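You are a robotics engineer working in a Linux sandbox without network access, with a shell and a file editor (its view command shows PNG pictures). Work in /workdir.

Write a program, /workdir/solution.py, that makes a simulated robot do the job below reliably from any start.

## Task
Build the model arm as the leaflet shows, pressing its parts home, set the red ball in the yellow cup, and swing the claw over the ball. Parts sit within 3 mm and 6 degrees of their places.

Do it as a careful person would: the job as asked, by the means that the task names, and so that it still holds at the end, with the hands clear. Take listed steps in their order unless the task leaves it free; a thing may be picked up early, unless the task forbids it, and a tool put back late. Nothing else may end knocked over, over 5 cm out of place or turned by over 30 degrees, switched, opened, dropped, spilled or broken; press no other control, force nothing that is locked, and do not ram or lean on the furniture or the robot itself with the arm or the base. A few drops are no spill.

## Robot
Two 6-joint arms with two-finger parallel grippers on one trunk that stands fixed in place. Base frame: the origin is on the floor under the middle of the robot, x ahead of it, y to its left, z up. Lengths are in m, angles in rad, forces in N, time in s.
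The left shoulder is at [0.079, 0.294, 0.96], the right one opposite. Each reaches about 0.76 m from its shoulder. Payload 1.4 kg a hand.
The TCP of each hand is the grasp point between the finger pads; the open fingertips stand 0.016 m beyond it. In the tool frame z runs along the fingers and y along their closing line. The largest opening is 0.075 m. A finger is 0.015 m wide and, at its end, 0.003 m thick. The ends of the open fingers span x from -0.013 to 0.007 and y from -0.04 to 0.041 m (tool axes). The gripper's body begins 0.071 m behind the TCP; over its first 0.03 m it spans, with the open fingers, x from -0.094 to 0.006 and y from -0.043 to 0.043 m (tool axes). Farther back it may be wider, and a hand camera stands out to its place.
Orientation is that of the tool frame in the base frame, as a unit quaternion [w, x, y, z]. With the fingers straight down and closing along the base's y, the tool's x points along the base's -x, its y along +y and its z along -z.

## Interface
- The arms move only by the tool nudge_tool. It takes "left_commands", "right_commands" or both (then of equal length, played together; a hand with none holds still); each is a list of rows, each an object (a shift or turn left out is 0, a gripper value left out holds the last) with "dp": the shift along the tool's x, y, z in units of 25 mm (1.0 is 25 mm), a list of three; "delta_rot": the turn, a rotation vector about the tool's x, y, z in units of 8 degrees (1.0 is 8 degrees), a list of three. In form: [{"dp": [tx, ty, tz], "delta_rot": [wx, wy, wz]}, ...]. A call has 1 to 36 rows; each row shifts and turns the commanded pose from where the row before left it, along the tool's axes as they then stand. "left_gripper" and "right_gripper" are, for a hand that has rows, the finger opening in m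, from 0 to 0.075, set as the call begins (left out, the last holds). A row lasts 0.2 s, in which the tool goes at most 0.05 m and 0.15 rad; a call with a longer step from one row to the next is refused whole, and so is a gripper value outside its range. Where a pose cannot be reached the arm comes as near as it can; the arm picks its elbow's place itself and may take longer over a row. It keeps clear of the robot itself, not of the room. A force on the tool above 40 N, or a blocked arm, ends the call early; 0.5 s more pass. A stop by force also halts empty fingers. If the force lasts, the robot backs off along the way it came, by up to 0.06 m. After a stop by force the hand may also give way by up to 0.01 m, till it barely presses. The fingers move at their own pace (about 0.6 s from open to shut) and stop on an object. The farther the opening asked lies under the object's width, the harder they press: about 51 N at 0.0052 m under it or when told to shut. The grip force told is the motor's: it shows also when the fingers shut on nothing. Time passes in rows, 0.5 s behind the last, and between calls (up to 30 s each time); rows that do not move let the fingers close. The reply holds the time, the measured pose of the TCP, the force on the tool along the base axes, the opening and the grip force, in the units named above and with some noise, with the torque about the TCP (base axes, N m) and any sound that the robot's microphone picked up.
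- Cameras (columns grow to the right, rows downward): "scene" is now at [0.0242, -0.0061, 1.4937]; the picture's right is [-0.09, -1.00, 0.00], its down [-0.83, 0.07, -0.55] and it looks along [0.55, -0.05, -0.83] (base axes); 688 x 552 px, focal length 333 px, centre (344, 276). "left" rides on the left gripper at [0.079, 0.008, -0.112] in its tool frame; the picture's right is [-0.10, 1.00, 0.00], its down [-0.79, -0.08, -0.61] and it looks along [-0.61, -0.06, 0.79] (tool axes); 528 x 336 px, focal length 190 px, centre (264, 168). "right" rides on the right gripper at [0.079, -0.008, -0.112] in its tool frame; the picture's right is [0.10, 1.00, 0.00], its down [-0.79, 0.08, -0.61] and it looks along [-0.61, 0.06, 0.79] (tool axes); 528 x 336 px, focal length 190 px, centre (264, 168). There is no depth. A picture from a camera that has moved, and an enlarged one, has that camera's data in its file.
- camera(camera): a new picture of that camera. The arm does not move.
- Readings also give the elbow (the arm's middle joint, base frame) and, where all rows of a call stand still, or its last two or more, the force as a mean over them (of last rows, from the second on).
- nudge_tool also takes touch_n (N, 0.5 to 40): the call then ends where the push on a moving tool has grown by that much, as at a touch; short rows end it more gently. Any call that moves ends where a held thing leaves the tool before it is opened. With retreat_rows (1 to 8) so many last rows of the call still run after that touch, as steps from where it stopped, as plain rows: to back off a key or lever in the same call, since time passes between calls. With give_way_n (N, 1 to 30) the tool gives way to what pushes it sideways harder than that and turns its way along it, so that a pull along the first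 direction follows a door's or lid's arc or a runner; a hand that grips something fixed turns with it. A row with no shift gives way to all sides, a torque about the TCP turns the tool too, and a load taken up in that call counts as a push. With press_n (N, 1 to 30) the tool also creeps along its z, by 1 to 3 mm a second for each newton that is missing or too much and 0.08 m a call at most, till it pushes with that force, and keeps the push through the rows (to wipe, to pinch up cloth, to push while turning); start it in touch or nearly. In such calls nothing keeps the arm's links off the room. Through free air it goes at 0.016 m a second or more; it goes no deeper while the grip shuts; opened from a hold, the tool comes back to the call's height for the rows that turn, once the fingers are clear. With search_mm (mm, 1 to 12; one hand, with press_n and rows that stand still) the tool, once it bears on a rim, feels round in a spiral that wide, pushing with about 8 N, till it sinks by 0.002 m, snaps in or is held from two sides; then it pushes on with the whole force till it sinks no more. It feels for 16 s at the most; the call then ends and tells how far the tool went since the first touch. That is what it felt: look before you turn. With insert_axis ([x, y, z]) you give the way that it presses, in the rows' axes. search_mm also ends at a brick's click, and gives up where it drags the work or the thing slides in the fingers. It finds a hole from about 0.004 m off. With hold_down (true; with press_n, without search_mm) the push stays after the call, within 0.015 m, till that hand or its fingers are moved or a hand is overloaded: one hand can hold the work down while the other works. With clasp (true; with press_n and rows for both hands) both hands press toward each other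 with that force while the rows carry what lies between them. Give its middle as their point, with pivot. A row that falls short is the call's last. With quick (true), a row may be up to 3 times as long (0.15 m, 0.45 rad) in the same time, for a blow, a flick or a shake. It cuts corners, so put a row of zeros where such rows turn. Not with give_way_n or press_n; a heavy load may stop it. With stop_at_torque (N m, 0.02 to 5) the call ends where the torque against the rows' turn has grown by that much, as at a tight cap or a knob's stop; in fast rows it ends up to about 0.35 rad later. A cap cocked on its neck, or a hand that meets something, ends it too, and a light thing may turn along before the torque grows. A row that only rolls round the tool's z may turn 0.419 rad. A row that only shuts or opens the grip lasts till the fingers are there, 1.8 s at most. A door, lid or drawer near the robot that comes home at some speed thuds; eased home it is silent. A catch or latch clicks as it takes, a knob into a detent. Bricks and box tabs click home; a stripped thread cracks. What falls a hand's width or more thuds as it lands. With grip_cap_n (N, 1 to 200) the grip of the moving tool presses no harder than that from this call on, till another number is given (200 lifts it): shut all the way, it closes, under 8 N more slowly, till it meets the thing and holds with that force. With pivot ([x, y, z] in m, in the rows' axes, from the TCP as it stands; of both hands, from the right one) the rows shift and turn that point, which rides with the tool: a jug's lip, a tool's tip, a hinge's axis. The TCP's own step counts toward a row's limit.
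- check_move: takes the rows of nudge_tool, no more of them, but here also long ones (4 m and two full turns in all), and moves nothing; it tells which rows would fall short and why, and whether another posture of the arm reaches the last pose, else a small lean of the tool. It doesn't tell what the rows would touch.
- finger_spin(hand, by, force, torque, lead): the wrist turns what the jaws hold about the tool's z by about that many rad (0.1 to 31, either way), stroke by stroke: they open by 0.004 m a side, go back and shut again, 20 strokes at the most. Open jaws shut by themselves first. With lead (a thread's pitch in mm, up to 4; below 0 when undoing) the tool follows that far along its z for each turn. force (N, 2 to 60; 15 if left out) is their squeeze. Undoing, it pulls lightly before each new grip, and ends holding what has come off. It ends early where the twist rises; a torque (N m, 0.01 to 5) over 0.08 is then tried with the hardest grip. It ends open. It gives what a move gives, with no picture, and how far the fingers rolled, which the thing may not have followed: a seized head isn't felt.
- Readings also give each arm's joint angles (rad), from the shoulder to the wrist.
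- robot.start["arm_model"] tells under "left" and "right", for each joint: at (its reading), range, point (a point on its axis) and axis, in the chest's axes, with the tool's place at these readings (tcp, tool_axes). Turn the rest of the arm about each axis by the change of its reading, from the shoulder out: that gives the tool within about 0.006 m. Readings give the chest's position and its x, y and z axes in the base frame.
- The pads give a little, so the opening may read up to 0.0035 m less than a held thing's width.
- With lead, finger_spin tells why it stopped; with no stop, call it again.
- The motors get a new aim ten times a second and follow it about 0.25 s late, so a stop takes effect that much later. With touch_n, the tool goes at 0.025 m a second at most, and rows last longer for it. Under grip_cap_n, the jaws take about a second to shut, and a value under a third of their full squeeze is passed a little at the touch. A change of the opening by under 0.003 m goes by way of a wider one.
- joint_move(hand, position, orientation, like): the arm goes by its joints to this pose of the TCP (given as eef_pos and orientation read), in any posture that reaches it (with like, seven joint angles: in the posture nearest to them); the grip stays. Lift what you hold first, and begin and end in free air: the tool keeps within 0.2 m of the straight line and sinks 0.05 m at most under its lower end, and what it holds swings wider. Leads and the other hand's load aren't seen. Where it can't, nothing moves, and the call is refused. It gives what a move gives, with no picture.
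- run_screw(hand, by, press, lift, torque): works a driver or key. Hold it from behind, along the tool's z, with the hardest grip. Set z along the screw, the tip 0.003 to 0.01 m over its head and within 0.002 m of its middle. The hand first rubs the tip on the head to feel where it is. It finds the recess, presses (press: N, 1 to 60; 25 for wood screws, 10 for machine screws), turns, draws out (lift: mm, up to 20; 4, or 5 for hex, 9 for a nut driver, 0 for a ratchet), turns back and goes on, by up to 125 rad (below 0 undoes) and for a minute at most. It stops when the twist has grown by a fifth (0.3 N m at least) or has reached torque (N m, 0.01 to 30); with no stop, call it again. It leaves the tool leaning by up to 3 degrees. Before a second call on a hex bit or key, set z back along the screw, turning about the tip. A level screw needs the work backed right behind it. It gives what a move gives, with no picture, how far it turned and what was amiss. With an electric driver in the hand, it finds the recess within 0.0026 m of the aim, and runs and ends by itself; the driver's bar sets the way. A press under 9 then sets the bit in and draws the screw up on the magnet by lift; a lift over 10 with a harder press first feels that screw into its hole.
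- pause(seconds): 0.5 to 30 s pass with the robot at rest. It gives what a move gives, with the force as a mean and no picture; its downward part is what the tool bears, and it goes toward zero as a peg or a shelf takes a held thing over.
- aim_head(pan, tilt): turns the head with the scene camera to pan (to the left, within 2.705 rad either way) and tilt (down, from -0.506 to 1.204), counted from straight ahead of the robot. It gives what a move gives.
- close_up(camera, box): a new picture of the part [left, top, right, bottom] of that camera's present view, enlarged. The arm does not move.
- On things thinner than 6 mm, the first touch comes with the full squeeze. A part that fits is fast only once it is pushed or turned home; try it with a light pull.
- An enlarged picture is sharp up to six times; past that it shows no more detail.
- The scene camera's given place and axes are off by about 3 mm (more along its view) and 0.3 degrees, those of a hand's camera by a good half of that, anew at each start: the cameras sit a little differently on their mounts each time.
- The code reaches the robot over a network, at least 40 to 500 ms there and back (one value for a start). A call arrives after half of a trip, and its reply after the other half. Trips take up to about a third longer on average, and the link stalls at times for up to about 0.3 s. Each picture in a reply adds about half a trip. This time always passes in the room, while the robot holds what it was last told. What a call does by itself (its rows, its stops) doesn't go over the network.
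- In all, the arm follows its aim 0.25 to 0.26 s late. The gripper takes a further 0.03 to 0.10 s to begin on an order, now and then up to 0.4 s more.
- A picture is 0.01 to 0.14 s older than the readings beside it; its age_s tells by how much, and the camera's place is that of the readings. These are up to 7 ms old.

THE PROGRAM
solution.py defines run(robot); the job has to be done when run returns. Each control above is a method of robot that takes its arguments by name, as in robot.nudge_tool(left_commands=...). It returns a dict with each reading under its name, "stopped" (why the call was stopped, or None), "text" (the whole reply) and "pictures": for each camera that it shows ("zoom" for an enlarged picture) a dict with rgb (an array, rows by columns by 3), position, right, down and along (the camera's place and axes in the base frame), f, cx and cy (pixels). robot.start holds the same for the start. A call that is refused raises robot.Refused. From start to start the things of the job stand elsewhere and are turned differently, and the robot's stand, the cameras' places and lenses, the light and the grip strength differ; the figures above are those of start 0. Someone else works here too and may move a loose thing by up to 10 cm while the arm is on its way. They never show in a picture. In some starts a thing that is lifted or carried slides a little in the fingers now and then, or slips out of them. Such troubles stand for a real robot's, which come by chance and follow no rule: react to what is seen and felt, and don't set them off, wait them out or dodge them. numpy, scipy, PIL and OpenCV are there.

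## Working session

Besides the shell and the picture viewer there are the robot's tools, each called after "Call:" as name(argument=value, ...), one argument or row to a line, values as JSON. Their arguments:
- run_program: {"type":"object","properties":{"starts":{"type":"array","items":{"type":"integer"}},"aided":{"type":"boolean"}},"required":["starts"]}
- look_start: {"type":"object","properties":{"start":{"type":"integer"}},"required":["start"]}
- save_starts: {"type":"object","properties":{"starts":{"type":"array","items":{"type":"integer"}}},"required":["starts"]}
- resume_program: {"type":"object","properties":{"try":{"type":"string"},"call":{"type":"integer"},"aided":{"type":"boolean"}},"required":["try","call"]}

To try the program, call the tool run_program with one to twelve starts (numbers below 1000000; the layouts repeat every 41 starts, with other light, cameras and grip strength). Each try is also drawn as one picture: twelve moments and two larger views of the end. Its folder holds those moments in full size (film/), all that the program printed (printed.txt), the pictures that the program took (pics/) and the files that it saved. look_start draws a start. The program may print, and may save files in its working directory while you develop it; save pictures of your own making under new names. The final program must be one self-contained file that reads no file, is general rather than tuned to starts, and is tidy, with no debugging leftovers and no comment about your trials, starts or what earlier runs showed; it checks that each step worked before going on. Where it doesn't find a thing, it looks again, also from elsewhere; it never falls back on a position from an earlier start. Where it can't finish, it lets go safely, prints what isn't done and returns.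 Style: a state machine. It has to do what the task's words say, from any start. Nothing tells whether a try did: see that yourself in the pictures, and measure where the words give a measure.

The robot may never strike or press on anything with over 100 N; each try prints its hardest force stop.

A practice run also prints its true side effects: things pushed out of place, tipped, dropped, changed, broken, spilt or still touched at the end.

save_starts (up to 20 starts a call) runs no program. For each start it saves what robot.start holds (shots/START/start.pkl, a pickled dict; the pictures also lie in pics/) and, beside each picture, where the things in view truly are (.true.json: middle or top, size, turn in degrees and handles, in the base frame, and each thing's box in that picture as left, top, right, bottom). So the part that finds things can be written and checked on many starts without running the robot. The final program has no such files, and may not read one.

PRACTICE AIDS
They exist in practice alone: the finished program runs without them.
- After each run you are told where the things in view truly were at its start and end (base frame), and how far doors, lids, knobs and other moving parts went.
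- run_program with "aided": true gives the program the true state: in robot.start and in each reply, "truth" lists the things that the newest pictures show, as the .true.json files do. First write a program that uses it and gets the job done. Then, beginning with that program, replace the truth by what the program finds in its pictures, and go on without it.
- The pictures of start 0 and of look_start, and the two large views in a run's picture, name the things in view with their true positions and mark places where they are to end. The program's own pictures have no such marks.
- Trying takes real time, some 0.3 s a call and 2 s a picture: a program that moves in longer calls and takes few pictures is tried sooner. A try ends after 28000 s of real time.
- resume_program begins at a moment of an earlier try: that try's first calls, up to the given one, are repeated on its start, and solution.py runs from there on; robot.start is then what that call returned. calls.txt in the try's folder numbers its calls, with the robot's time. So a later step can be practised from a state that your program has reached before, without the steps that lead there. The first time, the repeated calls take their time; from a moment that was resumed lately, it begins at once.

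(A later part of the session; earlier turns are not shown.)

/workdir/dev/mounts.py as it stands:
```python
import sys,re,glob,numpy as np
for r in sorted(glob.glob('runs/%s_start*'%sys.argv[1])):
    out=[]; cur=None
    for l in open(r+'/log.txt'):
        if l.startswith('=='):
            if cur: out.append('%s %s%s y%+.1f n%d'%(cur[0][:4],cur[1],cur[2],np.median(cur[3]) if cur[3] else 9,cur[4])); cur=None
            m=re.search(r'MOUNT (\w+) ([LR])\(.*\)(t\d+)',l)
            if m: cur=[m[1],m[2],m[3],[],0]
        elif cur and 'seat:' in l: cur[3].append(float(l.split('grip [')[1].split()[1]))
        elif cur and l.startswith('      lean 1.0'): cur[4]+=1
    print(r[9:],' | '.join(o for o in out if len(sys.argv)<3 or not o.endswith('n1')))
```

```bash
cd /workdir && cat src/k_routes.py
```

```text
# ---------------------------------------------------------------------------------------------
# Routes of a part to its seat: straight there, by a free spot, or from hand to hand
# ---------------------------------------------------------------------------------------------

class State(enum.Enum):
    (BEGIN, SURVEY, EXAMINE, SEARCH, CHOOSE, PICK, STAGE, HAND_OVER, MOUNT, INSPECT, SWING, VERIFY, RECOVER, GIVE_UP,
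     DONE) = range(15)


class Route:
    """What is to be done next with a part: the state, the holds that it needs, and the cost of all the way."""

    def __init__(self, cost=np.inf, state=None, *holds, angle=None):
        self.cost, self.state, self.holds, self.angle = cost, state, holds, angle


def cheapest(routes):
    return min(routes, key=lambda route: route.cost, default=Route())


class Router:
    """Plans for one part and one seat. A clasp is a pair of an arm and a grasp."""

    STAGING, PASSING = 3.0, 4.0

    def __init__(self, world, arms, part, step, misgivings, bold=False):
        self.world, self.arms, self.part, self.step, self.misgivings = world, arms, part, step, misgivings
        self.bold = bold
        self.kind, self.scene = KINDS[part.name], world.scene(without=part)
        self.clasps = list(itertools.product(arms, self.kind.holds))

    def holds(self, clasps, T, manner, rise=12 * MM):
        found = {clasp: best_hold(*clasp, self.kind, T, self.scene, manner, rise) for clasp in clasps}
        return {clasp: hold for clasp, hold in found.items() if hold}

    def price(self, clasp):
        """The cost of a clasp, with that of the troubles that it and its like have had."""
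        arm, grasp = clasp
        return grasp.cost + self.misgivings.get(clasp, 0) + self.misgivings.get((arm, grasp.width), 0)

    def mounts(self, clasps):
        """For each clasp that can press the part home, the route that does so."""
        holds = self.holds([clasp for clasp in clasps if clasp[1].fits], self.world.seat(self.step),
                           FITTING[self.bold], self.step.travel + 12 * MM)
        return {clasp: Route(hold.cost + clasp[1].taken * clasp[1].cost, State.MOUNT, hold)
                for clasp, hold in holds.items()}

    def ground(self):
        """Maps of the desk: the height of what would bear the part, and the distance from things in its way."""
        world = self.world
        plates = [body for body in world.bodies() if body.name in PLATES]
        heights = np.where(world.bare, world.floor, 0.0)
        paint(heights, np.concatenate([rim(plate, 0) for plate in plates]), world.floor)
        for plate in plates:
            paint(heights, rim(plate, 3 * MM), 0.0)
            paint(heights, rim(plate, -4 * MM), plate.T[2, 3] + PLATES[plate.name][1])
        free = np.ones(heights.shape, np.uint8)
        for points, low, high in zip(self.scene.skins, self.scene.low, self.scene.high):
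            if low[2] < world.floor + 0.05 and high[2] > world.floor + 9 * MM and norm(high - low) < 0.33:
                paint(free, np.concatenate([points[:, :3] + points[:, 3:] * way for way in (EX, -EX, EY, -EY)]), 0)
        level = cv2.morphologyEx(heights, cv2.MORPH_GRADIENT, np.ones((3, 3))) == 0
        return heights * level, cv2.distanceTransform(free, cv2.DIST_L2, 3) * CELL

    def spots(self, rests):
        """Poses in which the part would rest on the board, on the base or on bare desk, with a cost for each."""
        heights, room = self.ground()
        board = next((body.T for body in self.world.loose if body.name == "board"), self.world.model["base"].T)
        stride, turn = (3, 10) if self.kind.shape.radius > 0.1 else (5, 20 * len(self.kind.turns))
        grid = DESK_GRID[8:-24:stride, 50:-10:stride].reshape(-1, 2)
        places, costs = [], []
        for rest, yaw in itertools.product(rests, yaw_of(board) + np.arange(0, 360, turn) * DEG):
            feet = skin(self.part.at(flat_pose(0, 0, 0, yaw) @ rest))
            feet = np.unique(np.rint(feet[feet[:, 2] < 0.03, :2] / (2 * CELL)), axis=0) * 2 * CELL
            cells = tuple(np.clip(desk_cells(grid[:, None] + feet), 0, np.array(room.shape) - 1).T)
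            low, high, spare = heights[cells].min(0), heights[cells].max(0), room[cells].min(0)
            good = (low > 0) & (high == low) & (spare > 4 * MM)
            places += [flat_pose(*xy, z, yaw) @ rest for xy, z in zip(grid[good], low[good])]
            costs += list(30 * np.abs(low[good] - board[2, 3]) + np.maximum(1 - spare[good] / 0.045, 0))
        return np.reshape(places, (-1, 4, 4)), np.array(costs)

    def staged(self, firsts, onward):
        """The cheapest route that lays the part down from one clasp and takes it up in another.

        firsts and onward give the cost of the way to and from each clasp.
        """
        def table(costs):
            return np.array([cost + np.min([reach_cost(arm.chain, places @ (turn @ grasp.T))
                                            for turn in self.kind.turns], axis=0)
                             for (arm, grasp), cost in costs.items()])

        def best_at(costs, bounds, T, manner):
            best = Route()
            for bound, clasp in sorted(zip(bounds, costs), key=lambda pair: pair[0])[:8]:
                hold = bound < best.cost - 0.2 and best_hold(*clasp, self.kind, T, self.scene, manner)
                best = cheapest([best, Route(costs[clasp] + hold.cost, None, hold)]) if hold else best
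            return best

        if not firsts or not onward:
            return Route()
        places, extra = self.spots(self.kind.rests[:self.kind.steady])
        putting, taking = table(firsts), table(onward)
        bounds = self.STAGING + extra + putting.min(0) + taking.min(0)
        best, tried = Route(), []
        for index in np.argsort(bounds):
            T = places[index]
            if bounds[index] >= best.cost - 0.3 or len(tried) > (15 if best.state else 80):
                break
            if any(np.abs((T - other) * (0.04, 0.04, 0.04, 1)).max() < 0.026 for other in tried) \
                    or self.scene.clearance(self.part.at(raised(T, 10 * MM))) < (4 if self.bold else 8) * MM:
                continue
            tried.append(T)
            take = best_at(onward, taking[:, index], T, TAKING[False])
            put = best_at(firsts, putting[:, index], T, LAYING[self.bold]) if take.holds else take
            best = cheapest([best, Route(self.STAGING + extra[index] + put.cost + take.cost, State.STAGE, *put.holds)])
        return best

    def anywhere(self, firsts):
        """The route that only puts the part down, however it then comes to lie."""
        (arm, grasp), = firsts
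        rests = [self.kind.shape.resting(grasp.T[:3, :3] @ rot(EY * tilt * DEG) @ -EZ) for tilt in (0, -25, 25)]
        rests = [raised(rest, max(2 * MM - apply(rest @ grasp.T, 18 * MM * EZ)[2], 0)) for rest in rests]
        places, costs = self.spots(rests + self.kind.rests[:self.kind.steady])
        costs += reach_cost(arm.chain, places @ grasp.T) + 100 * (places @ np.r_[self.kind.shape.middle, 1])[:, 2]
        for T in places[np.argsort(costs)[:3000:10]]:
            hold = (self.scene.clearance(self.part.at(raised(T, 20 * MM))) > 19 * MM
                    and best_hold(arm, grasp, self.kind, T, self.scene, LAYING[True]))
            if hold:
                return Route(hold.cost, State.STAGE, hold)
        return Route()

    def meetings(self):
        """Poses of the part in the air between the arms."""
        ahead = np.mean([body.T[0, 3] for body in self.world.bodies() if body.name in PLATES])
        turns = Rotation.random(1200, random_state=0).as_matrix()
        return np.array([pose((ahead - back, side, self.world.floor + height), turn)
                         for back, side, height in ((0.04, 0.0, 0.13), (0.05, 0.07, 0.16), (0.08, 0.0, 0.22))
                         for turn in turns])

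    def get_along(self, giving, taking):
        """The cost of two grippers passing each other on one part."""
        key = (giving, taking)
        if key not in self.kind.pairs:
            part = [self.part.at(np.eye(4))]
            gapes = [grasp.width + 2 * spare for grasp, spare in zip(key, PASSING_GAPS)]
            least = np.inf
            for mover, other in ((1, 0), (0, 1)):
                there = Scene(gripper(key[other].T, key[other].width))
                for back in (0, 0.02, 0.05):
                    T = backed(key[mover].T, back)
                    if least > 3 * MM:
                        least = min(least, there.hand_clearance(T, gapes[mover]))
                    if least > 3 * MM and not giving.taken and Scene(part).hand_clearance(T, gapes[mover]) < 1 * MM:
                        least = 0
            self.kind.pairs[key] = squeeze_cost(least / 3, 1 * MM)
        return self.kind.pairs[key]

    def passes(self, clasps, onward):
        """For each clasp, the cheapest route that hands the part to the other arm."""
        def arms_clear(give, take):
            postures = [hold.arm.chain.solve(hold.T)[0] for hold in (give, take)]
            giver = Scene(give.arm.bodies(postures[0], give.gape))
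            return (min(giver.arm_clearance(take.arm.chain, postures[1]), giver.hand_clearance(take.T, take.gape) * 5,
                        self.scene.clearance(self.part.at(give.part)) - 10 * MM,
                        *(self.scene.hand_clearance(hold.T, hold.gape) for hold in (give, take)),
                        *(self.scene.arm_clearance(hold.arm.chain, q) for hold, q in zip((give, take), postures)))
                    > 12 * MM)

        def in_air(arm, grasp):
            return reach_cost(arm.chain, places @ grasp.T, least=0.02 if grasp.taken else 0.12) \
                + np.where(arm.chain.solve(backed(places @ grasp.T, 0.06))[1] > 0.03, 0, np.inf)

        places = self.meetings()
        taking = {clasp: cost + in_air(*clasp) for clasp, cost in onward.items()}
        routes = {}
        for giver, grasp in clasps:
            takers = [clasp for clasp in taking if clasp[0] is not giver]
            giving, best = takers and in_air(giver, grasp), Route()
            for clasp in sorted(takers, key=lambda clasp: (giving + taking[clasp]).min()):
                costs = self.PASSING + giving + taking[clasp]
                costs += self.get_along(grasp, clasp[1]) if costs.min() < best.cost - 0.3 else np.inf
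                for index in np.argsort(costs)[:12]:
                    if costs[index] >= best.cost:
                        break
                    holds = [Hold(arm, each, places[index], places[index] @ each.T, gape=each.width + 2 * spare)
                             for (arm, each), spare in zip(((giver, grasp), clasp), PASSING_GAPS)]
                    best = Route(costs[index], State.HAND_OVER, *holds) if arms_clear(*holds) else best
            if best.state:
                routes[giver, grasp] = best
        return routes

    def costs_of(self, routes):
        return {clasp: route.cost + self.price(clasp) for clasp, route in routes.items() if not clasp[1].taken}

    def from_above(self):
        """The clasps that suit the part when it has been laid down."""
        return [clasp for clasp in self.clasps
                if any((rest @ clasp[1].T)[2, 2] < -0.75 for rest in self.kind.rests[:self.kind.steady])]

    def onward(self, firsts):
        """The cheapest route from any of some clasps, each with the cost of getting it."""
        def joined(routes):
            return [Route(firsts[clasp] + route.cost, route.state, *route.holds)
                    for clasp, route in routes.items() if clasp in firsts]

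        mounts = self.mounts(firsts)
        best = cheapest(joined(mounts))
        floor = min(firsts.values(), default=np.inf)
        if best.cost > floor + self.STAGING + 1:
            mounts = self.costs_of({**mounts, **self.mounts(clasp for clasp in self.clasps if clasp not in firsts)})
            best = cheapest([best, self.staged(firsts, mounts)])
            if best.cost > floor + self.PASSING + 5 and mounts:
                best = cheapest([best] + joined(self.passes(firsts, mounts)))
            if best.cost > floor + self.STAGING + self.PASSING + 6 and mounts:
                best = cheapest([best, self.staged(firsts, self.costs_of(self.passes(self.from_above(), mounts)))])
        return best

    def aside(self, firsts):
        """The route that lays the part where it can best be fetched when its turn comes."""
        mounts = self.costs_of(self.mounts(self.clasps))
        costs = {clasp: 15 + self.price(clasp) for clasp in self.from_above()}
        if self.part.name == "jaw":
            costs.update(self.costs_of(self.passes(costs, mounts)))
        return self.staged(firsts, {**costs, **mounts})

    def picks(self):
        """For each clasp that can take the part where it lies, the hold."""
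        return self.holds(self.clasps, self.part.T, TAKING[self.bold])

    def from_rest(self, picks, plan):
        """The route that begins with picking the part up."""
        best = plan({clasp: hold.cost + self.price(clasp) for clasp, hold in picks.items()})
        if not best.state:
            return best
        return Route(best.cost, State.PICK, picks[best.holds[0].arm, best.holds[0].grasp])

    def from_hand(self, arm, plan):
        """The route of the part as it really lies in the fingers.

        A grasp that has failed is rather changed, and a part that does not show in the hand is just put down.
        """
        doubt = 3 * self.misgivings.get((arm, arm.grasp), 0) ** 2
        firsts = {(arm, Grasp(inverse(arm.grip), arm.grasp.width, doubt, arm.grasp.fits, taken=True)): 0.0}
        route = plan(firsts) if arm.sees_load() else Route()
        if not route.state and arm.sees_load():
            self.bold = True
            route = plan(firsts)
        if route.cost < 30:
            return route
        down = self.anywhere(firsts)
        return down if down.state else route


SWINGS = np.array([54, 42, 31, 20]) * DEG


def ease_of_pick(world, arms, part):
    """The cost of the easiest way to take a part where it lies, with the claw swung wherever that helps."""
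    kind, best = KINDS[part.name], np.inf
    worlds = [world] + [world.imagined(swing=angle) for angle in SWINGS[-2:] if "boom" in world.model]
    for bold, scene in itertools.product((False, True), [each.scene(without=part) for each in worlds]):
        for arm, grasp in sorted(itertools.product(arms, kind.holds), key=lambda clasp: clasp[1].cost):
            price = grasp.cost + 3 * bold
            hold = price < best - 1 and best_hold(arm, grasp, kind, part.T, scene, TAKING[bold])
            best = min(best, price + hold.cost) if hold else best
    return best


def swing_route(world, arms, target, misgivings):
    """The push on the boom that brings it nearest to an angle."""
    kind, best = KINDS["boom"], Route()
    angles = np.linspace(world.swing(), target, int(abs(target - world.swing()) / (10 * DEG)) + 2)
    worlds = [world.imagined(swing=angle) for angle in angles]
    scenes = [each.scene(without=each.model["boom"]) for each in worlds]
    for arm, grasp in sorted(itertools.product(arms, BOOM_PUSHES), key=lambda clasp: clasp[1].cost):
        price = grasp.cost + misgivings.get((arm, grasp), 0) + misgivings.get((arm, grasp.width), 0)
        holds = (best_hold(arm, grasp, kind, each.model["boom"].T, scene, FITTING[False])
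                 for each, scene in zip(worlds, scenes))
        holds = list(itertools.takewhile(bool, holds)) if price < best.cost else []
        if len(holds) > 1:
            holds[0].gape = min(hold.gape for hold in holds)
            cost = price + max(hold.cost for hold in holds) + 2 * (len(angles) - len(holds))
            best = cheapest([best, Route(cost, State.SWING, holds[0], angle=angles[len(holds) - 1])])
    return best


def fetching(world, arms, misgivings, bold):
    """The part for the next step that is easiest to bring there, and its route.

    The route is a swing of the claw if that makes it much easier; the claw stays well away from the cup.
    """
    def easiest(world):
        routers = [Router(world, arms, part, step, misgivings, bold) for part in world.loose if part.name == step.kind]
        return min(((router.part, router.from_rest(router.picks(), router.onward)) for router in routers),
                   key=lambda pair: pair[1].cost)

    step = world.to_do()[0]
    part, route = easiest(world)
    if "boom" in world.model and route.cost > 4:
        costs = {angle: easiest(world.imagined(swing=angle))[1].cost + abs(angle - world.swing())
                 for angle in SWINGS if abs(angle - world.swing()) > 6 * DEG}
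        for angle in sorted(costs, key=costs.get):
            swing = swing_route(world, arms, angle, misgivings) if costs[angle] < route.cost - 1.2 else Route()
            if swing.angle == angle or (swing.state and not route.state):
                return part, Route(costs[angle], swing.state, *swing.holds, angle=swing.angle)
    return part, route


def next_route(world, arms, misgivings):
    """The part to be moved next, and its route."""
    steps = world.to_do()

    def early(part):
        """A part that the next step would bury is first laid aside."""
        index = max(i for i, step in enumerate(steps) if step.kind == part.name)
        return Router(world.imagined(steps[:index]), arms, part, steps[index], misgivings)

    for arm in arms:
        if arm.load:
            router = Router(world, arms, arm.load, steps[0], misgivings)
            if arm.load.name == steps[0].kind:
                return arm.load, router.from_hand(arm, router.onward)
            router = early(arm.load)
            return arm.load, router.from_hand(arm, router.aside)
    after = world.imagined(steps[:1])
    for part in world.loose:
        if KINDS[part.name].holds and part.name != steps[0].kind:
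            later = ease_of_pick(after, arms, part) if norm(part.middle - world.seat(steps[0])[:3, 3]) < 0.3 else 0
            if later > 4 and later > ease_of_pick(world, arms, part) + 2:
                router = early(part)
                for bold in (False, True):
                    picks = Router(world, arms, part, steps[0], misgivings, bold).picks()
                    route = router.from_rest(picks, router.aside)
                    if route.state:
                        return part, route
    part, route = fetching(world, arms, misgivings, False)
    if route.cost > 16:
        bolder = fetching(world, arms, misgivings, True)
        return bolder if bolder[1].cost < route.cost - 4 else (part, route)
    return part, route
```

```bash
cd /workdir && cat src/f_arm.py; cat dev/trace.py; cat dev/mount.sh dev/story.sh; cat mk.sh
```

```text
# ---------------------------------------------------------------------------------------------
# One arm: soft joints with friction, whose true angles differ from their readings
# ---------------------------------------------------------------------------------------------

SHOULDER = np.eye(6)[1]


class Trouble(Exception):
    """A step did not go as expected; the text says what was seen or felt."""


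class Arm:
    """The error of the readings is tracked by a Kalman filter that pictures from the hand correct.

    Its state: a lasting and a passing error of each joint, and the shift of the whole arm.
    """

    CAMERA_PLACE = {"left": (0.079, 0.008, -0.1123), "right": (0.079, -0.008, -0.1123)}
    STIFFNESS = np.array([80, 80, 80, 10, 10, 10.0])
    FRICTION = np.array([12.5, 27, 18, 22, 21, 18]) * 1e-3
    MOST_SAG = np.array([3, 50, 50, 50, 30, 20]) * 1e-3
    FLEX = np.array([0, 0.03, 0.035, 0.07, 0.11, 0.08])
    PLAY = np.array([0.0043, 0, 0, 0, 0, 0])
    JERKINESS = np.array([1.2, 1.5, 1.2, 0.8, 0.8, 0.4])
    LASTING_ERROR = np.array([0.8, 1.0, 1.0, 2.0, 2.0, 2.0]) * DEG
    PASSING_ERROR = np.array([0.25, 0.35, 0.45, 0.9, 0.9, 0.9]) * DEG
    JITTER = np.array([1.0, 1.0, 1.0, 2.5, 2.5, 2.5]) * 1e-3

    def __init__(self, robot, hand):
        self.robot, self.hand = robot, hand
        self.chain = Chain(robot.start, hand)
        self.error, self.sight = np.zeros(15), np.array(robot.start["pictures"]["scene"]["along"])
        self.forget()
        self.sag = np.array([0, -3, -3, 1, 0, -1]) * 1e-3
        self.band = self.FRICTION.copy()
        self.aim = self.read = self.chain.solve(self.told(robot.start))[0]
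        self.take(robot.start)
        self.camera = View(robot.start["pictures"][hand])
        self.mount = pose(self.CAMERA_PLACE[hand], self.told(robot.start)[:3, :3].T @ self.camera.T[:3, :3])
        self.load, self.grip = None, None

    def forget(self):
        """The head, by which things are placed, errs most along its line of sight."""
        self.doubt = np.diag(np.r_[self.LASTING_ERROR, self.PASSING_ERROR, [3.5 * MM] * 3] ** 2)
        self.doubt[12:, 12:] += np.outer(self.sight, self.sight) * (8 * MM) ** 2

    def told(self, reply):
        w, *axis = reply[self.hand + "_orientation"]
        return pose(reply[self.hand + "_eef_pos"], rot(unit(np.array(axis, float)) * 2 * np.arctan2(norm(axis), w)))

    def take(self, reply):
        """Note the pose that the motors tell. The passing error fades with the way gone."""
        self.reply, self.opening = reply, reply[self.hand + "_width"]
        self.motors = self.chain.solve(shifted(self.told(reply), self.chain.shift))[0]
        strain = self.aim - self.motors
        read = self.motors - self.FLEX * strain - self.PLAY * np.tanh(strain / 0.01)
        way = norm(read - self.read)
        keep = np.repeat([1.0, np.exp(-way), 1.0], [6, 6, 3])
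        fresh = (1 - np.exp(-2 * way)) * self.PASSING_ERROR ** 2 + min(way / 0.02, 1) * self.JITTER ** 2
        self.error = keep * self.error
        self.doubt = keep[:, None] * self.doubt * keep + np.diag(np.r_[np.zeros(6), fresh, np.zeros(3)])
        self.read = read

    @property
    def offset(self):
        return self.error[:6] + self.error[6:12]

    @property
    def q(self):
        return self.read + self.offset

    @property
    def T(self):
        return self.chain.forward(self.q)

    @property
    def held(self):
        return self.load.at(self.T @ self.grip)

    def bodies(self, q, opening):
        """The gripper and the forearm, as obstacles for the other arm."""
        return gripper(self.chain.forward(q), opening) + [Body("limb", LIMB, pose(at)) for at in self.chain.spine(q)]

    def sensitivity(self, point):
        return np.c_[np.tile(self.chain.jacobian(self.q, point), 2), np.eye(6, 3)]

    def scatter(self, point):
        """Covariance of the hand's pose, as a twist about point."""
        slope = self.sensitivity(point)
        return slope @ self.doubt @ slope.T + np.linalg.inv(spread(0.2, 0.05))

    def correct(self, seen, point, covariance):
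        """Take in that the hand was seen at a pose, with that covariance about point."""
        scatter = self.scatter(point)
        gain = self.doubt @ self.sensitivity(point).T @ np.linalg.inv(scatter)
        self.doubt = self.doubt - gain @ (scatter - covariance) @ gain.T
        for _ in range(2):
            move = seen @ inverse(self.T)
            self.error = self.error + gain @ np.r_[apply(move, point) - point, rotvec(move[:3, :3])]
            self.chain.shift, self.chain.bias = self.error[12:], self.error[:6]

    def picture(self, box):
        view = View(self.robot.close_up(camera=self.hand, box=box.tolist())["pictures"]["zoom"])
        view.T = self.T @ self.mount
        return view

    def send(self, aims, opening=None, **options):
        """Play the poses of these joint aims, one row each."""
        rows, last = [], self.chain.forward(self.aim)
        for aim in aims:
            start, end = last, self.chain.forward(aim)
            step = gap(start, end)
            count = int(max(norm(step[:3]) / 0.045, norm(step[3:]) / 0.14)) + 1
            for share in np.arange(1, count + 1) / count:
                here = between(start, end, share)
                local = inverse(last) @ here
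                rows.append({"dp": (local[:3, 3] / 0.025).tolist(),
                             "delta_rot": (rotvec(local[:3, :3]) / (8 * DEG)).tolist()})
                last = here
        if opening is not None:
            options[self.hand + "_gripper"] = float(np.clip(opening, 0, 0.075))
        self.aim = aims[-1]
        for first in range(0, len(rows), 36):
            self.take(self.robot.nudge_tool(**{self.hand + "_commands": rows[first:first + 36]}, **options))
            if self.reply["stopped"]:
                self.aim = self.motors
                break
        return self.reply["stopped"]

    def play(self, aims, opening=None):
        """Aim the joints, as far as they can follow; it is trouble if the arm is stopped."""
        aims = np.clip(aims, self.chain.limits[:, 0] + 0.01, self.chain.limits[:, 1] - 0.01)
        aims[:, 2] = np.maximum(aims[:, 2], 0.42)
        stopped = self.send(aims, opening)
        if stopped:
            raise Trouble(f"the {self.hand} arm was stopped: {stopped}")

    def leads(self, path):
        """For true joint angles, the aims that lead each joint by its friction, and the last way of each."""
        last, side, aims = self.read, np.zeros(6), []
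        for goal in np.array(path) - self.offset:
            side = np.where(np.abs(goal - last) < 1e-9, 0, np.clip(side + (goal - last) / 0.0005, -1, 1))
            aims.append(goal + self.sag + self.band * side)
            last = goal
        return aims, side

    def follow(self, path, opening=None):
        """Go through true joint angles, come to rest without strain, and learn from how far each joint missed."""
        aims, side = self.leads(path)
        begin, goal = self.read, path[-1] - self.offset
        self.play(aims + aims[-1:] * min(len(aims), 2) + [goal + self.sag], opening)
        miss, asked = np.clip(goal - self.read, -0.02, 0.02), (goal - begin) * side
        stuck = (self.read - begin) * side < np.minimum(0.3 * asked, 0.001)
        change = (asked > 0.0012) * np.where(stuck, side * np.clip(asked, 0.002, 0.005), 0.5 * miss)
        self.sag = np.clip(self.sag + 0.6 * change, -self.MOST_SAG, self.MOST_SAG)
        self.band = np.clip(self.band + 0.4 * change * side, 0.5 * self.FRICTION, 1.8 * self.FRICTION)

    def clipped(self, q):
        """The nearest true joint angles that the arm can reach against its friction."""
        return np.clip(q, self.chain.limits[:, 0] + self.offset + 0.03, self.chain.limits[:, 1] + self.offset - 0.03)

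    def attainable(self, q):
        """Where the wrist is at a limit, the tool keeps its place and gives up some of its turn."""
        place, q = self.chain.forward(q)[:3, 3], np.r_[q[:3], self.clipped(q)[3:]]
        for _ in range(2):
            q[:3] += np.linalg.solve(self.chain.jacobian(q)[:3, :3], place - self.chain.forward(q)[:3, 3])
        return q

    def line(self, goal, speed=0.012, start=None):
        """Joint angles along the straight line to a pose."""
        start = self.T if start is None else start
        step = gap(start, goal)
        count = int(max(norm(step[:3]) / speed, norm(step[3:]) / (6 * speed))) + 1
        path, room = self.chain.solve(np.array([between(start, goal, (i + 1) / count) for i in range(count)]))
        if room.min() < -0.08:
            raise Trouble(f"the {self.hand} arm cannot reach that far")
        return np.array([self.attainable(q) for q in path])

    def go(self, goal, speed=0.012, opening=None):
        self.follow(self.line(goal, speed), opening)

    def miss(self, q, goal, local):
        """What is wanting at these joint angles: at a point that rides with the tool, and in turn."""
        T = self.chain.forward(q)
        return np.r_[apply(goal, local) - apply(T, local), gap(T, goal)[3:]]

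    def least_move(self, q, goal, local, within, prices=JERKINESS):
        """The small move toward a pose that is worth making, given that each joint moves in jerks."""
        miss = self.miss(q, goal, local) / within
        slope = self.chain.jacobian(q, apply(goal, local)) / within[:, None]
        best = (np.inf, None)
        for used in itertools.product((0, 1), repeat=6):
            move = np.linalg.solve((slope * used).T @ (slope * used) + 100 * np.eye(6), (slope * used).T @ miss)
            move = (self.clipped(q + move) - q) * used
            cost = ((miss - slope @ move) ** 2).sum() + prices @ used
            best = (cost, move) if cost < best[0] else best
        return best[1]

    def trim(self, goal, within, tries=3):
        """Bring the tool to a pose by small moves."""
        for _ in range(tries):
            move = self.least_move(self.q, goal, np.zeros(3), within)
            if not move.any():
                return
            self.follow([self.q + move])

    def dropped(self, q, local, height):
        """The joint angles at which the shoulder alone has brought a point of the tool to a height."""
        q = q.copy()
        for _ in range(2):
            point = apply(self.chain.forward(q), local)
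            q[1] += (height - point[2]) / self.chain.jacobian(q, point)[2, 1]
        return q

    def line_up(self, goal, local, within, tries=6):
        """Hover so that the shoulder alone will lower the tool onto a pose. Tells how far the tool had to go."""
        height, begin = apply(goal, local)[2], apply(self.T, local)
        for _ in range(tries):
            landed = self.dropped(self.q, local, height)
            hover = landed + self.least_move(landed, goal, local, within, self.JERKINESS * (1 - SHOULDER))
            hover[1] = self.q[1]
            if not 2 * MM < apply(self.chain.forward(hover), local)[2] - height < 9 * MM:
                hover = self.dropped(hover, local, height + 5.5 * MM)
            if np.allclose(hover, self.q):
                break
            self.follow([hover])
        return norm(apply(self.T, local) - begin)

    def bracing(self, point, force):
        """What the aims need on top, for a downward force on a point."""
        return self.chain.jacobian(self.q, point)[:3].T @ (-force * EZ) / self.STIFFNESS

    def lean(self, q, point, force):
        """Bear down toward q with the shoulder, while the other joints stay stuck where they are."""
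        self.play([q - self.offset + self.sag + self.band * SHOULDER + self.bracing(point, force)] * 2)

    def press(self, goal, point, force):
        """Bear down toward a pose with all joints."""
        self.play([self.leads([self.chain.solve(goal)[0]])[0][0] + self.bracing(point, force)] * 2)

    def wiggle(self, goal, point, force, radius):
        """Bear down toward a pose and circle round it, which frees the joints to give way."""
        poses = [shifted(goal, (x, y, 0)) for x, y in [*ring(0, 0, radius, 8)] * 2 + [(0, 0)] * 2]
        self.play(self.leads(self.chain.solve(np.array(poses))[0])[0] + self.bracing(point, force))

    def relax(self, opening=None, rows=1):
        """Aim at where the arm is, so that it bears on nothing."""
        self.play([self.read + self.sag] * rows, opening)

    def jump(self, q):
        """Go by the joints through free air, which also tells exactly what the arm is aiming at."""
        T = shifted(self.chain.forward(q), -self.chain.shift)
        turn = rotvec(T[:3, :3])
        orientation = np.r_[np.cos(norm(turn) / 2), unit(turn) * np.sin(norm(turn) / 2)]
        reply = self.robot.joint_move(hand=self.hand, position=T[:3, 3].tolist(), orientation=orientation.tolist())
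        self.aim = np.array(q, float)
        self.take(reply)
import pickle,time as _t,sys,traceback
np.set_printoptions(precision=1,suppress=True,linewidth=220)
REC=[]; PICS=[]; NO=[0]; LOGF=open('log.txt','w'); JOB=[None]; NOW=[0.]
def log(*a): print(*a,file=LOGF,flush=True)
def g6(s): return '[%s | %s]'%(' '.join('%.1f'%x for x in s[:3]/MM),' '.join('%.1f'%x for x in s[3:]/DEG))
def heard(r): return [l for l in r['text'].split('\n') if not l.startswith(('left','right','time','chest','head'))and l.strip()]
_fit=Fit.__init__
def _f(self,views,bodies,others,centre,prior,*a,**k):
    _fit(self,views,bodies,others,centre,prior,*a,**k)
    if hasattr(views[0],'no'):
        who=sys._getframe(1); who=who.f_back if who.f_code.co_name in('locate','fitted','<genexpr>') else who
        log('     fit#%d/%d'%(views[0].no,len(REC)),who.f_code.co_name,bodies[0].name if len(bodies)==1 else len(bodies),g6(self.step),'m%.2f n%d'%(self.match,self.count))
        REC.append((views[0].no,views[0].T.copy(),[(b.name,self.motion@b.T) for b in bodies],[(b.name,b.T.copy()) for b in others],self.step))
Fit.__init__=_f
_pic=Arm.picture
def _p(self,box):
    v=_pic(self,box); v.no=NO[0]; NO[0]+=1; PICS.append((v.no,self.hand,self.read.copy(),self.aim.copy(),self.mount,v.f,v.centre,self.opening,self.reply['time'])); cv2.imwrite('v%03d.jpg'%v.no,v.rgb[:,:,::-1],[1,95]); return v
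Arm.picture=_p
_send=Arm.send; CALLS=[0]
def _s(self,aims,opening=None,**o):
    want=getattr(self,'want',None); self.want=None
    r=_send(self,aims,opening,**o); NOW[0]=self.reply['time']; f=sys._getframe(1); names=[]
    while f and len(names)<3 and f.f_code.co_name not in('_w','run'):
        if f.f_code.co_name not in('follow','_fo','play','_pr','_le','_wi'): names.append(f.f_code.co_name)
        f=f.f_back
    log('   %.0f %s %s n%d'%(NOW[0],self.hand[0],'<'.join(names),len(aims)),'at',(self.T[:3,3]*1000).round(1),'miss '+g6(gap(self.T,self.chain.forward(want))) if want is not None else '','w%.1f'%(self.opening*1000),'F',self.reply[self.hand+'_force'],heard(self.reply) or '')
    return r
Arm.send=_s
_follow=Arm.follow
def _fo(self,path,*a,**k):
    self.want=np.array(path[-1]); return _follow(self,path,*a,**k)
Arm.follow=_fo
_press=Arm.press
def _pr(self,goal,point,force):
    _press(self,goal,point,force)
    if self.load: log('      press %.0f N'%force,'part-point',((self.held.T[:3,3]-point)*1000).round(1))
Arm.press=_pr
_lean=Arm.lean
def _le(self,q,point,force):
    _lean(self,q,point,force)
    if self.load: log('      lean %.1f N'%force,'part-point',((self.held.T[:3,3]-point)*1000).round(1))
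Arm.lean=_le
_wig=Arm.wiggle
def _wi(self,goal,point,force,radius):
    _wig(self,goal,point,force,radius); log('      wiggle %.1f N'%(radius/MM),'part-point',((self.held.T[:3,3]-point)*1000).round(1))
Arm.wiggle=_wi
_seat=Hand.find_seat
def _se(self,step):
    s=_seat(self,step); log('    seat: part is off',g6(gap(s,self.held.T)),'swing %.1f'%(self.world.swing()/DEG),'grip',g6(gap(self.grasp.T,inverse(self.grip)))); return s
Hand.find_seat=_se
def desc(h):
    T=h.T; return '%s(%.0f,%.0f,%.0f)t%.0f/g%.0f%s c%.1f'%(h.arm.hand[0].upper(),*(h.part[:2,3]*1000),(h.part[2,3]-h.arm.world.floor)*1000,np.degrees(np.arccos(-T[2,2])),h.gape*1000,'L' if norm(gap(h.T,h.part@h.grasp.T)[3:])>.02 else '',h.cost)
def snapshot(j):
    w=j.world; return dict(floor=w.floor,bare=np.packbits(w.bare),loose=[(b.name,b.T) for b in w.loose],model={n:(b.name,b.T) for n,b in w.model.items()},clutter=[b.shape.solids[0]['corners'] for b in w.clutter],
      hands=[dict(load=h.load and h.load.name,grasp=h.grasp and (h.grasp.T,h.grasp.width,h.grasp.fits),**{k:getattr(h,k) for k in('error','doubt','sag','band','aim','read','mount','grip','first_grip','parked','gape','load_match')}) for h in j.hands])
SNAPS=[]
def wrap(name):
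    f=getattr(Job,name)
    def _w(self):
        JOB[0]=self; t0=_t.process_time(); r=self.route
        if name=='choose': SNAPS.append((CALLS[0],pickle.dumps(snapshot(self)))); dump()
        else: log('== %.0f call %d'%(NOW[0],CALLS[0]),name.upper(),self.part.name if self.part and name in('pick','stage','hand_over','mount') else '',' '.join(map(desc,r.holds))+' route %.1f'%r.cost if r and name in('pick','stage','hand_over','mount','swing') else '')
        try: return f(self)
        except Exception as e: log('!! %s: %s'%(type(e).__name__,e)); raise
        finally:
            if _t.process_time()-t0>8: log('  (%s cpu %.0fs)'%(name,_t.process_time()-t0))
            if name in('survey','search','verify','examine'): log('  world',' '.join('%s(%.0f,%.0f,%.0f)'%(b.name[:4],*(b.middle-self.world.floor*EZ)*1000) for b in self.world.loose),'missing',self.world.missing(),'swing %.1f'%(self.world.swing()/DEG) if self.world.model else '')
    setattr(Job,name,_w)
for _n in State:
    if _n is not State.DONE: wrap(_n.name.lower())
def dump(): pickle.dump((REC,PICS,SNAPS),open('rec.pkl','wb'))
_print=print
def print(*a,**k):
    _print(*a,**k)
    if 'file' not in k: _print('>>',*a,file=LOGF,flush=True)
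CAP=1000
class Capped(BaseException): pass
class Counting:
    def __init__(s,r): s.r=r; s.start=r.start; s.Refused=r.Refused
    def __getattr__(s,n):
        def call(**k):
            CALLS[0]+=1
            if CALLS[0]>CAP: raise Capped()
            return getattr(s.r,n)(**k)
        return call
def run(robot):
    try: Job(Counting(robot)).run()
    except Capped: print('capped at',CAP)
    except Exception: log(traceback.format_exc()); raise
    finally: dump(); print('calls %d, time %.0f, cpu %.0f'%(CALLS[0],NOW[0],_t.process_time()))
#!/bin/sh
# mount.sh RUN CALL : compact story of one mount
awk -v c="call $2 MOUNT" 'index($0,c){p=1;print;next} p&&/^==/{exit} p' runs/$1/log.txt | grep -v "fit#" | cut -c1-150 | awk '/seat:|^      |==|!!|heard|is_fast|grip_hi/' | sed 's/^.*heard/ heard/; s/^.*\(go<is_fast\|go<grip_higher\).*miss/ \1/; /relax<is_fast/d; /play.*grip_hi/d' | tr '\n' ';' | sed 's/  */ /g; s/part-point//g; s/seat: part is off/\n OFF/g; s/press /p/g; s/lean /l/g; s/wiggle /w/g; s/ N / /g; s/swing [-0-9.]* //g' | cut -c1-${W:-260}; echo
#!/bin/sh
# story.sh run [from-pattern]: states only, without repeats
grep -E '^(==|!!|>>|  world|Traceback|[A-Za-z]*Error)' runs/$1/log.txt | sed -n "/${2:-==}/,\$p" | grep -v -E 'INSPECT|^>> Trouble|RECOVER|SURVEY|BEGIN' | sed -e 's/ call / #/; s/Trouble: //; s/ is in place./ OK/; s/^>> The/   ok/' | awk '/^(!!|  world)/{k=substr($0,1,48); if(k==p1||k==p2){n++;next}; p2=p1;p1=k; print; next} {if(n)print "   (x" n " repeats)"; n=0; p1="";p2=""; print}' | cut -c1-${W:-170}
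#!/bin/sh
# mk.sh [dev files...] : concatenate sources (and dev files) into solution.py
cd /workdir; python3 - "$@" <<'P'
import sys,glob
open('solution.py','w').write('\n\n'.join(open(f).read().rstrip('\n')+'\n' for f in sorted(glob.glob('src/[a-z]_*.py'))+sys.argv[1:]))
P
python3 -m py_compile solution.py
```

```bash
cd /workdir && python3 dev/mounts.py 023 | cut -c1-260; grep -n "MOUNT jaw" runs/023_start0/log.txt runs/023_start11/log.txt runs/023_start15/log.txt | cut -c1-200
```

```text
start0 cup Rt50 y+1.2 n1 | blue Rt38 y+0.5 n1 | cont Lt38 y-0.8 n1 | oran Lt44 y-1.3 n1 | stru Lt51 y-1.2 n1 | boom Rt44 y+1.7 n1 | weig Rt30 y+1.2 n1 | weig Rt21 y+1.4 n1 | gree Rt30 y+0.6 n1 | jaw Rt45 y+0.6 n1 | jaw Rt39 y-0.5 n6 | jaw Rt39 y-0.5 n4 | jaw R
start1 cup Rt30 y-1.2 n1 | blue Rt20 y-1.1 n2 | cont Rt10 y+0.1 n1 | oran Rt10 y+9.0 n0 | oran Rt10 y-1.2 n1 | stru Rt11 y-1.5 n1 | boom Rt21 y-1.3 n1 | weig Rt10 y-1.3 n1 | weig Rt11 y-1.4 n1 | gree Rt1 y+0.7 n1 | jaw Rt20 y-0.9 n2 | jaw Rt38 y+0.3 n1 | ball 
start11 cup Rt30 y-2.6 n1 | blue Rt10 y-2.8 n1 | cont Lt20 y+0.1 n1 | oran Lt37 y-0.3 n1 | stru Rt1 y-2.7 n1 | boom Lt38 y-0.4 n1 | weig Rt10 y-2.6 n1 | weig Lt38 y-0.4 n1 | gree Rt20 y-1.4 n1 | jaw Rt30 y-0.2 n6 | jaw Rt30 y+2.7 n1 | jaw Rt30 y-1.3 n1 | ball 
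start12 cup Rt0 y-0.6 n1 | blue Rt38 y-0.6 n1 | cont Lt43 y-1.7 n1 | oran Lt50 y+0.2 n1 | stru Rt45 y-0.6 n1 | boom Rt43 y-0.1 n1 | weig Rt20 y-0.7 n1 | weig Rt21 y-0.8 n1 | gree Rt38 y+0.8 n1 | jaw Rt38 y+0.9 n1 | jaw Rt37 y-1.6 n1 | ball Rt49 y-0.6 n1
start13 cup Rt44 y+0.4 n1 | blue Lt30 y-2.4 n1 | cont Lt10 y-0.8 n1 | oran Lt20 y-2.1 n1 | stru Lt32 y-2.0 n1 | boom Lt38 y-1.9 n1 | weig Rt21 y+0.3 n1 | weig Lt30 y-2.0 n1 | gree Lt44 y-1.9 n1 | jaw Rt44 y-1.6 n1 | jaw Rt38 y+0.7 n1 | ball Rt10 y+0.2 n1
start15 cup Rt13 y-0.7 n6 | cup Rt13 y-0.8 n2 | blue Lt45 y+2.7 n6 | blue Rt0 y-0.7 n1 | cont Lt20 y-0.3 n1 | oran Lt28 y+2.8 n5 | stru Rt38 y-0.6 n1 | boom Rt10 y-0.8 n1 | weig Rt10 y-0.7 n1 | weig Rt20 y-0.9 n1 | gree Rt19 y+0.2 n1 | jaw Rt29 y-0.7 n2 | jaw 
start16 cup Rt0 y-0.6 n1 | blue Rt10 y+0.6 n6 | blue Rt10 y+0.5 n1 | cont Rt30 y-1.1 n1 | oran Rt0 y-0.4 n1 | stru Rt0 y-0.5 n1 | boom Rt20 y-0.6 n1 | weig Rt21 y-0.7 n1 | weig Rt45 y-0.5 n1 | gree Rt17 y+0.7 n1 | jaw Rt44 y-0.4 n1 | jaw Rt30 y+1.0 n3 | jaw Rt
start18 cup Rt38 y-0.7 n1 | blue Rt20 y+0.4 n1 | cont Lt51 y+0.3 n1 | oran Rt21 y-0.5 n1 | stru Rt20 y-0.5 n1 | boom Rt38 y-0.4 n1 | weig Rt21 y-0.8 n1 | weig Rt21 y-0.8 n1 | gree Rt30 y-0.6 n1 | jaw Rt37 y+0.3 n1 | jaw Rt30 y-0.6 n1 | ball Rt10 y-0.6 n1
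start2 cup Rt29 y+1.7 n1 | blue Rt11 y-1.4 n1 | cont Rt10 y-0.5 n1 | oran Rt38 y+1.8 n1 | stru Rt11 y+1.7 n1 | boom Rt31 y+2.0 n1 | weig Rt9 y+1.9 n1 | weig Rt19 y+1.8 n1 | gree Rt30 y-0.8 n1 | jaw Rt60 y+0.5 n1 | jaw Rt37 y+0.2 n1 | ball Rt30 y+1.6 n1
start5 cup Rt38 y+2.2 n1 | blue Lt44 y+1.5 n1 | cont Lt20 y+0.2 n1 | oran Lt30 y+1.6 n1 | stru Lt38 y+1.8 n1 | boom Lt38 y+1.8 n1 | weig Rt20 y+2.3 n1 | weig Lt39 y+1.9 n1 | gree Rt21 y+2.4 n2 | jaw Rt29 y+0.1 n3 | jaw Rt31 y-1.6 n1 | ball Rt0 y+2.0 n1
start6 cup Rt19 y-0.2 n1 | blue Rt21 y+0.2 n1 | cont Lt43 y-1.0 n1 | oran Rt30 y-0.9 n1 | stru Rt38 y+0.1 n1 | boom Rt21 y-0.1 n1 | weig Rt20 y-0.4 n1 | weig Lt50 y-0.6 n1 | gree Rt19 y+1.2 n1 | jaw Rt19 y+0.0 n1 | jaw Rt45 y-0.1 n2 | ball Rt19 y-0.2 n1
start7 cup Rt10 y-1.0 n1 | blue Rt43 y-0.2 n1 | cont Lt52 y-2.1 n4 | oran Rt30 y-0.2 n1 | stru Rt1 y-0.6 n6 | stru Rt6 y-0.9 n6 | stru Rt16 y-0.8 n1 | boom Rt11 y-1.0 n1 | weig Rt10 y-0.9 n1 | weig Rt11 y-0.9 n1 | gree Rt10 y+0.3 n1 | jaw Rt38 y+0.0 n1 | jaw R
runs/023_start0/log.txt:648:== 666 call 382 MOUNT jaw R(622,-274,151)t45/g42 c0.2 route 0.2
runs/023_start0/log.txt:795:== 807 call 454 MOUNT jaw R(597,-291,151)t39/g42 c0.3 route 0.3
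runs/023_start0/log.txt:969:== 942 call 540 MOUNT jaw R(605,-287,151)t39/g42 c0.4 route 3.4
runs/023_start0/log.txt:1168:== 1160 call 648 MOUNT jaw R(647,-247,151)t59/g30 c0.4 route 0.4
runs/023_start11/log.txt:733:== 679 call 372 MOUNT jaw R(572,-222,151)t30/g42 c1.1 route 1.1
runs/023_start11/log.txt:911:== 820 call 476 MOUNT jaw R(573,-220,151)t30/g42 c1.0 route 4.0
runs/023_start11/log.txt:1041:== 1033 call 566 MOUNT jaw R(559,-243,151)t30/g42 c0.2 route 0.2
runs/023_start15/log.txt:1564:== 1219 call 774 MOUNT jaw R(571,-245,150)t29/g42 c0.3 route 0.3
runs/023_start15/log.txt:1790:== 1458 call 887 MOUNT jaw R(478,-320,151)t9/g42 c0.1 route 0.1
runs/023_start15/log.txt:1965:== 1599 call 979 MOUNT jaw R(489,-316,151)t10/g42 c0.3 route 3.3
```

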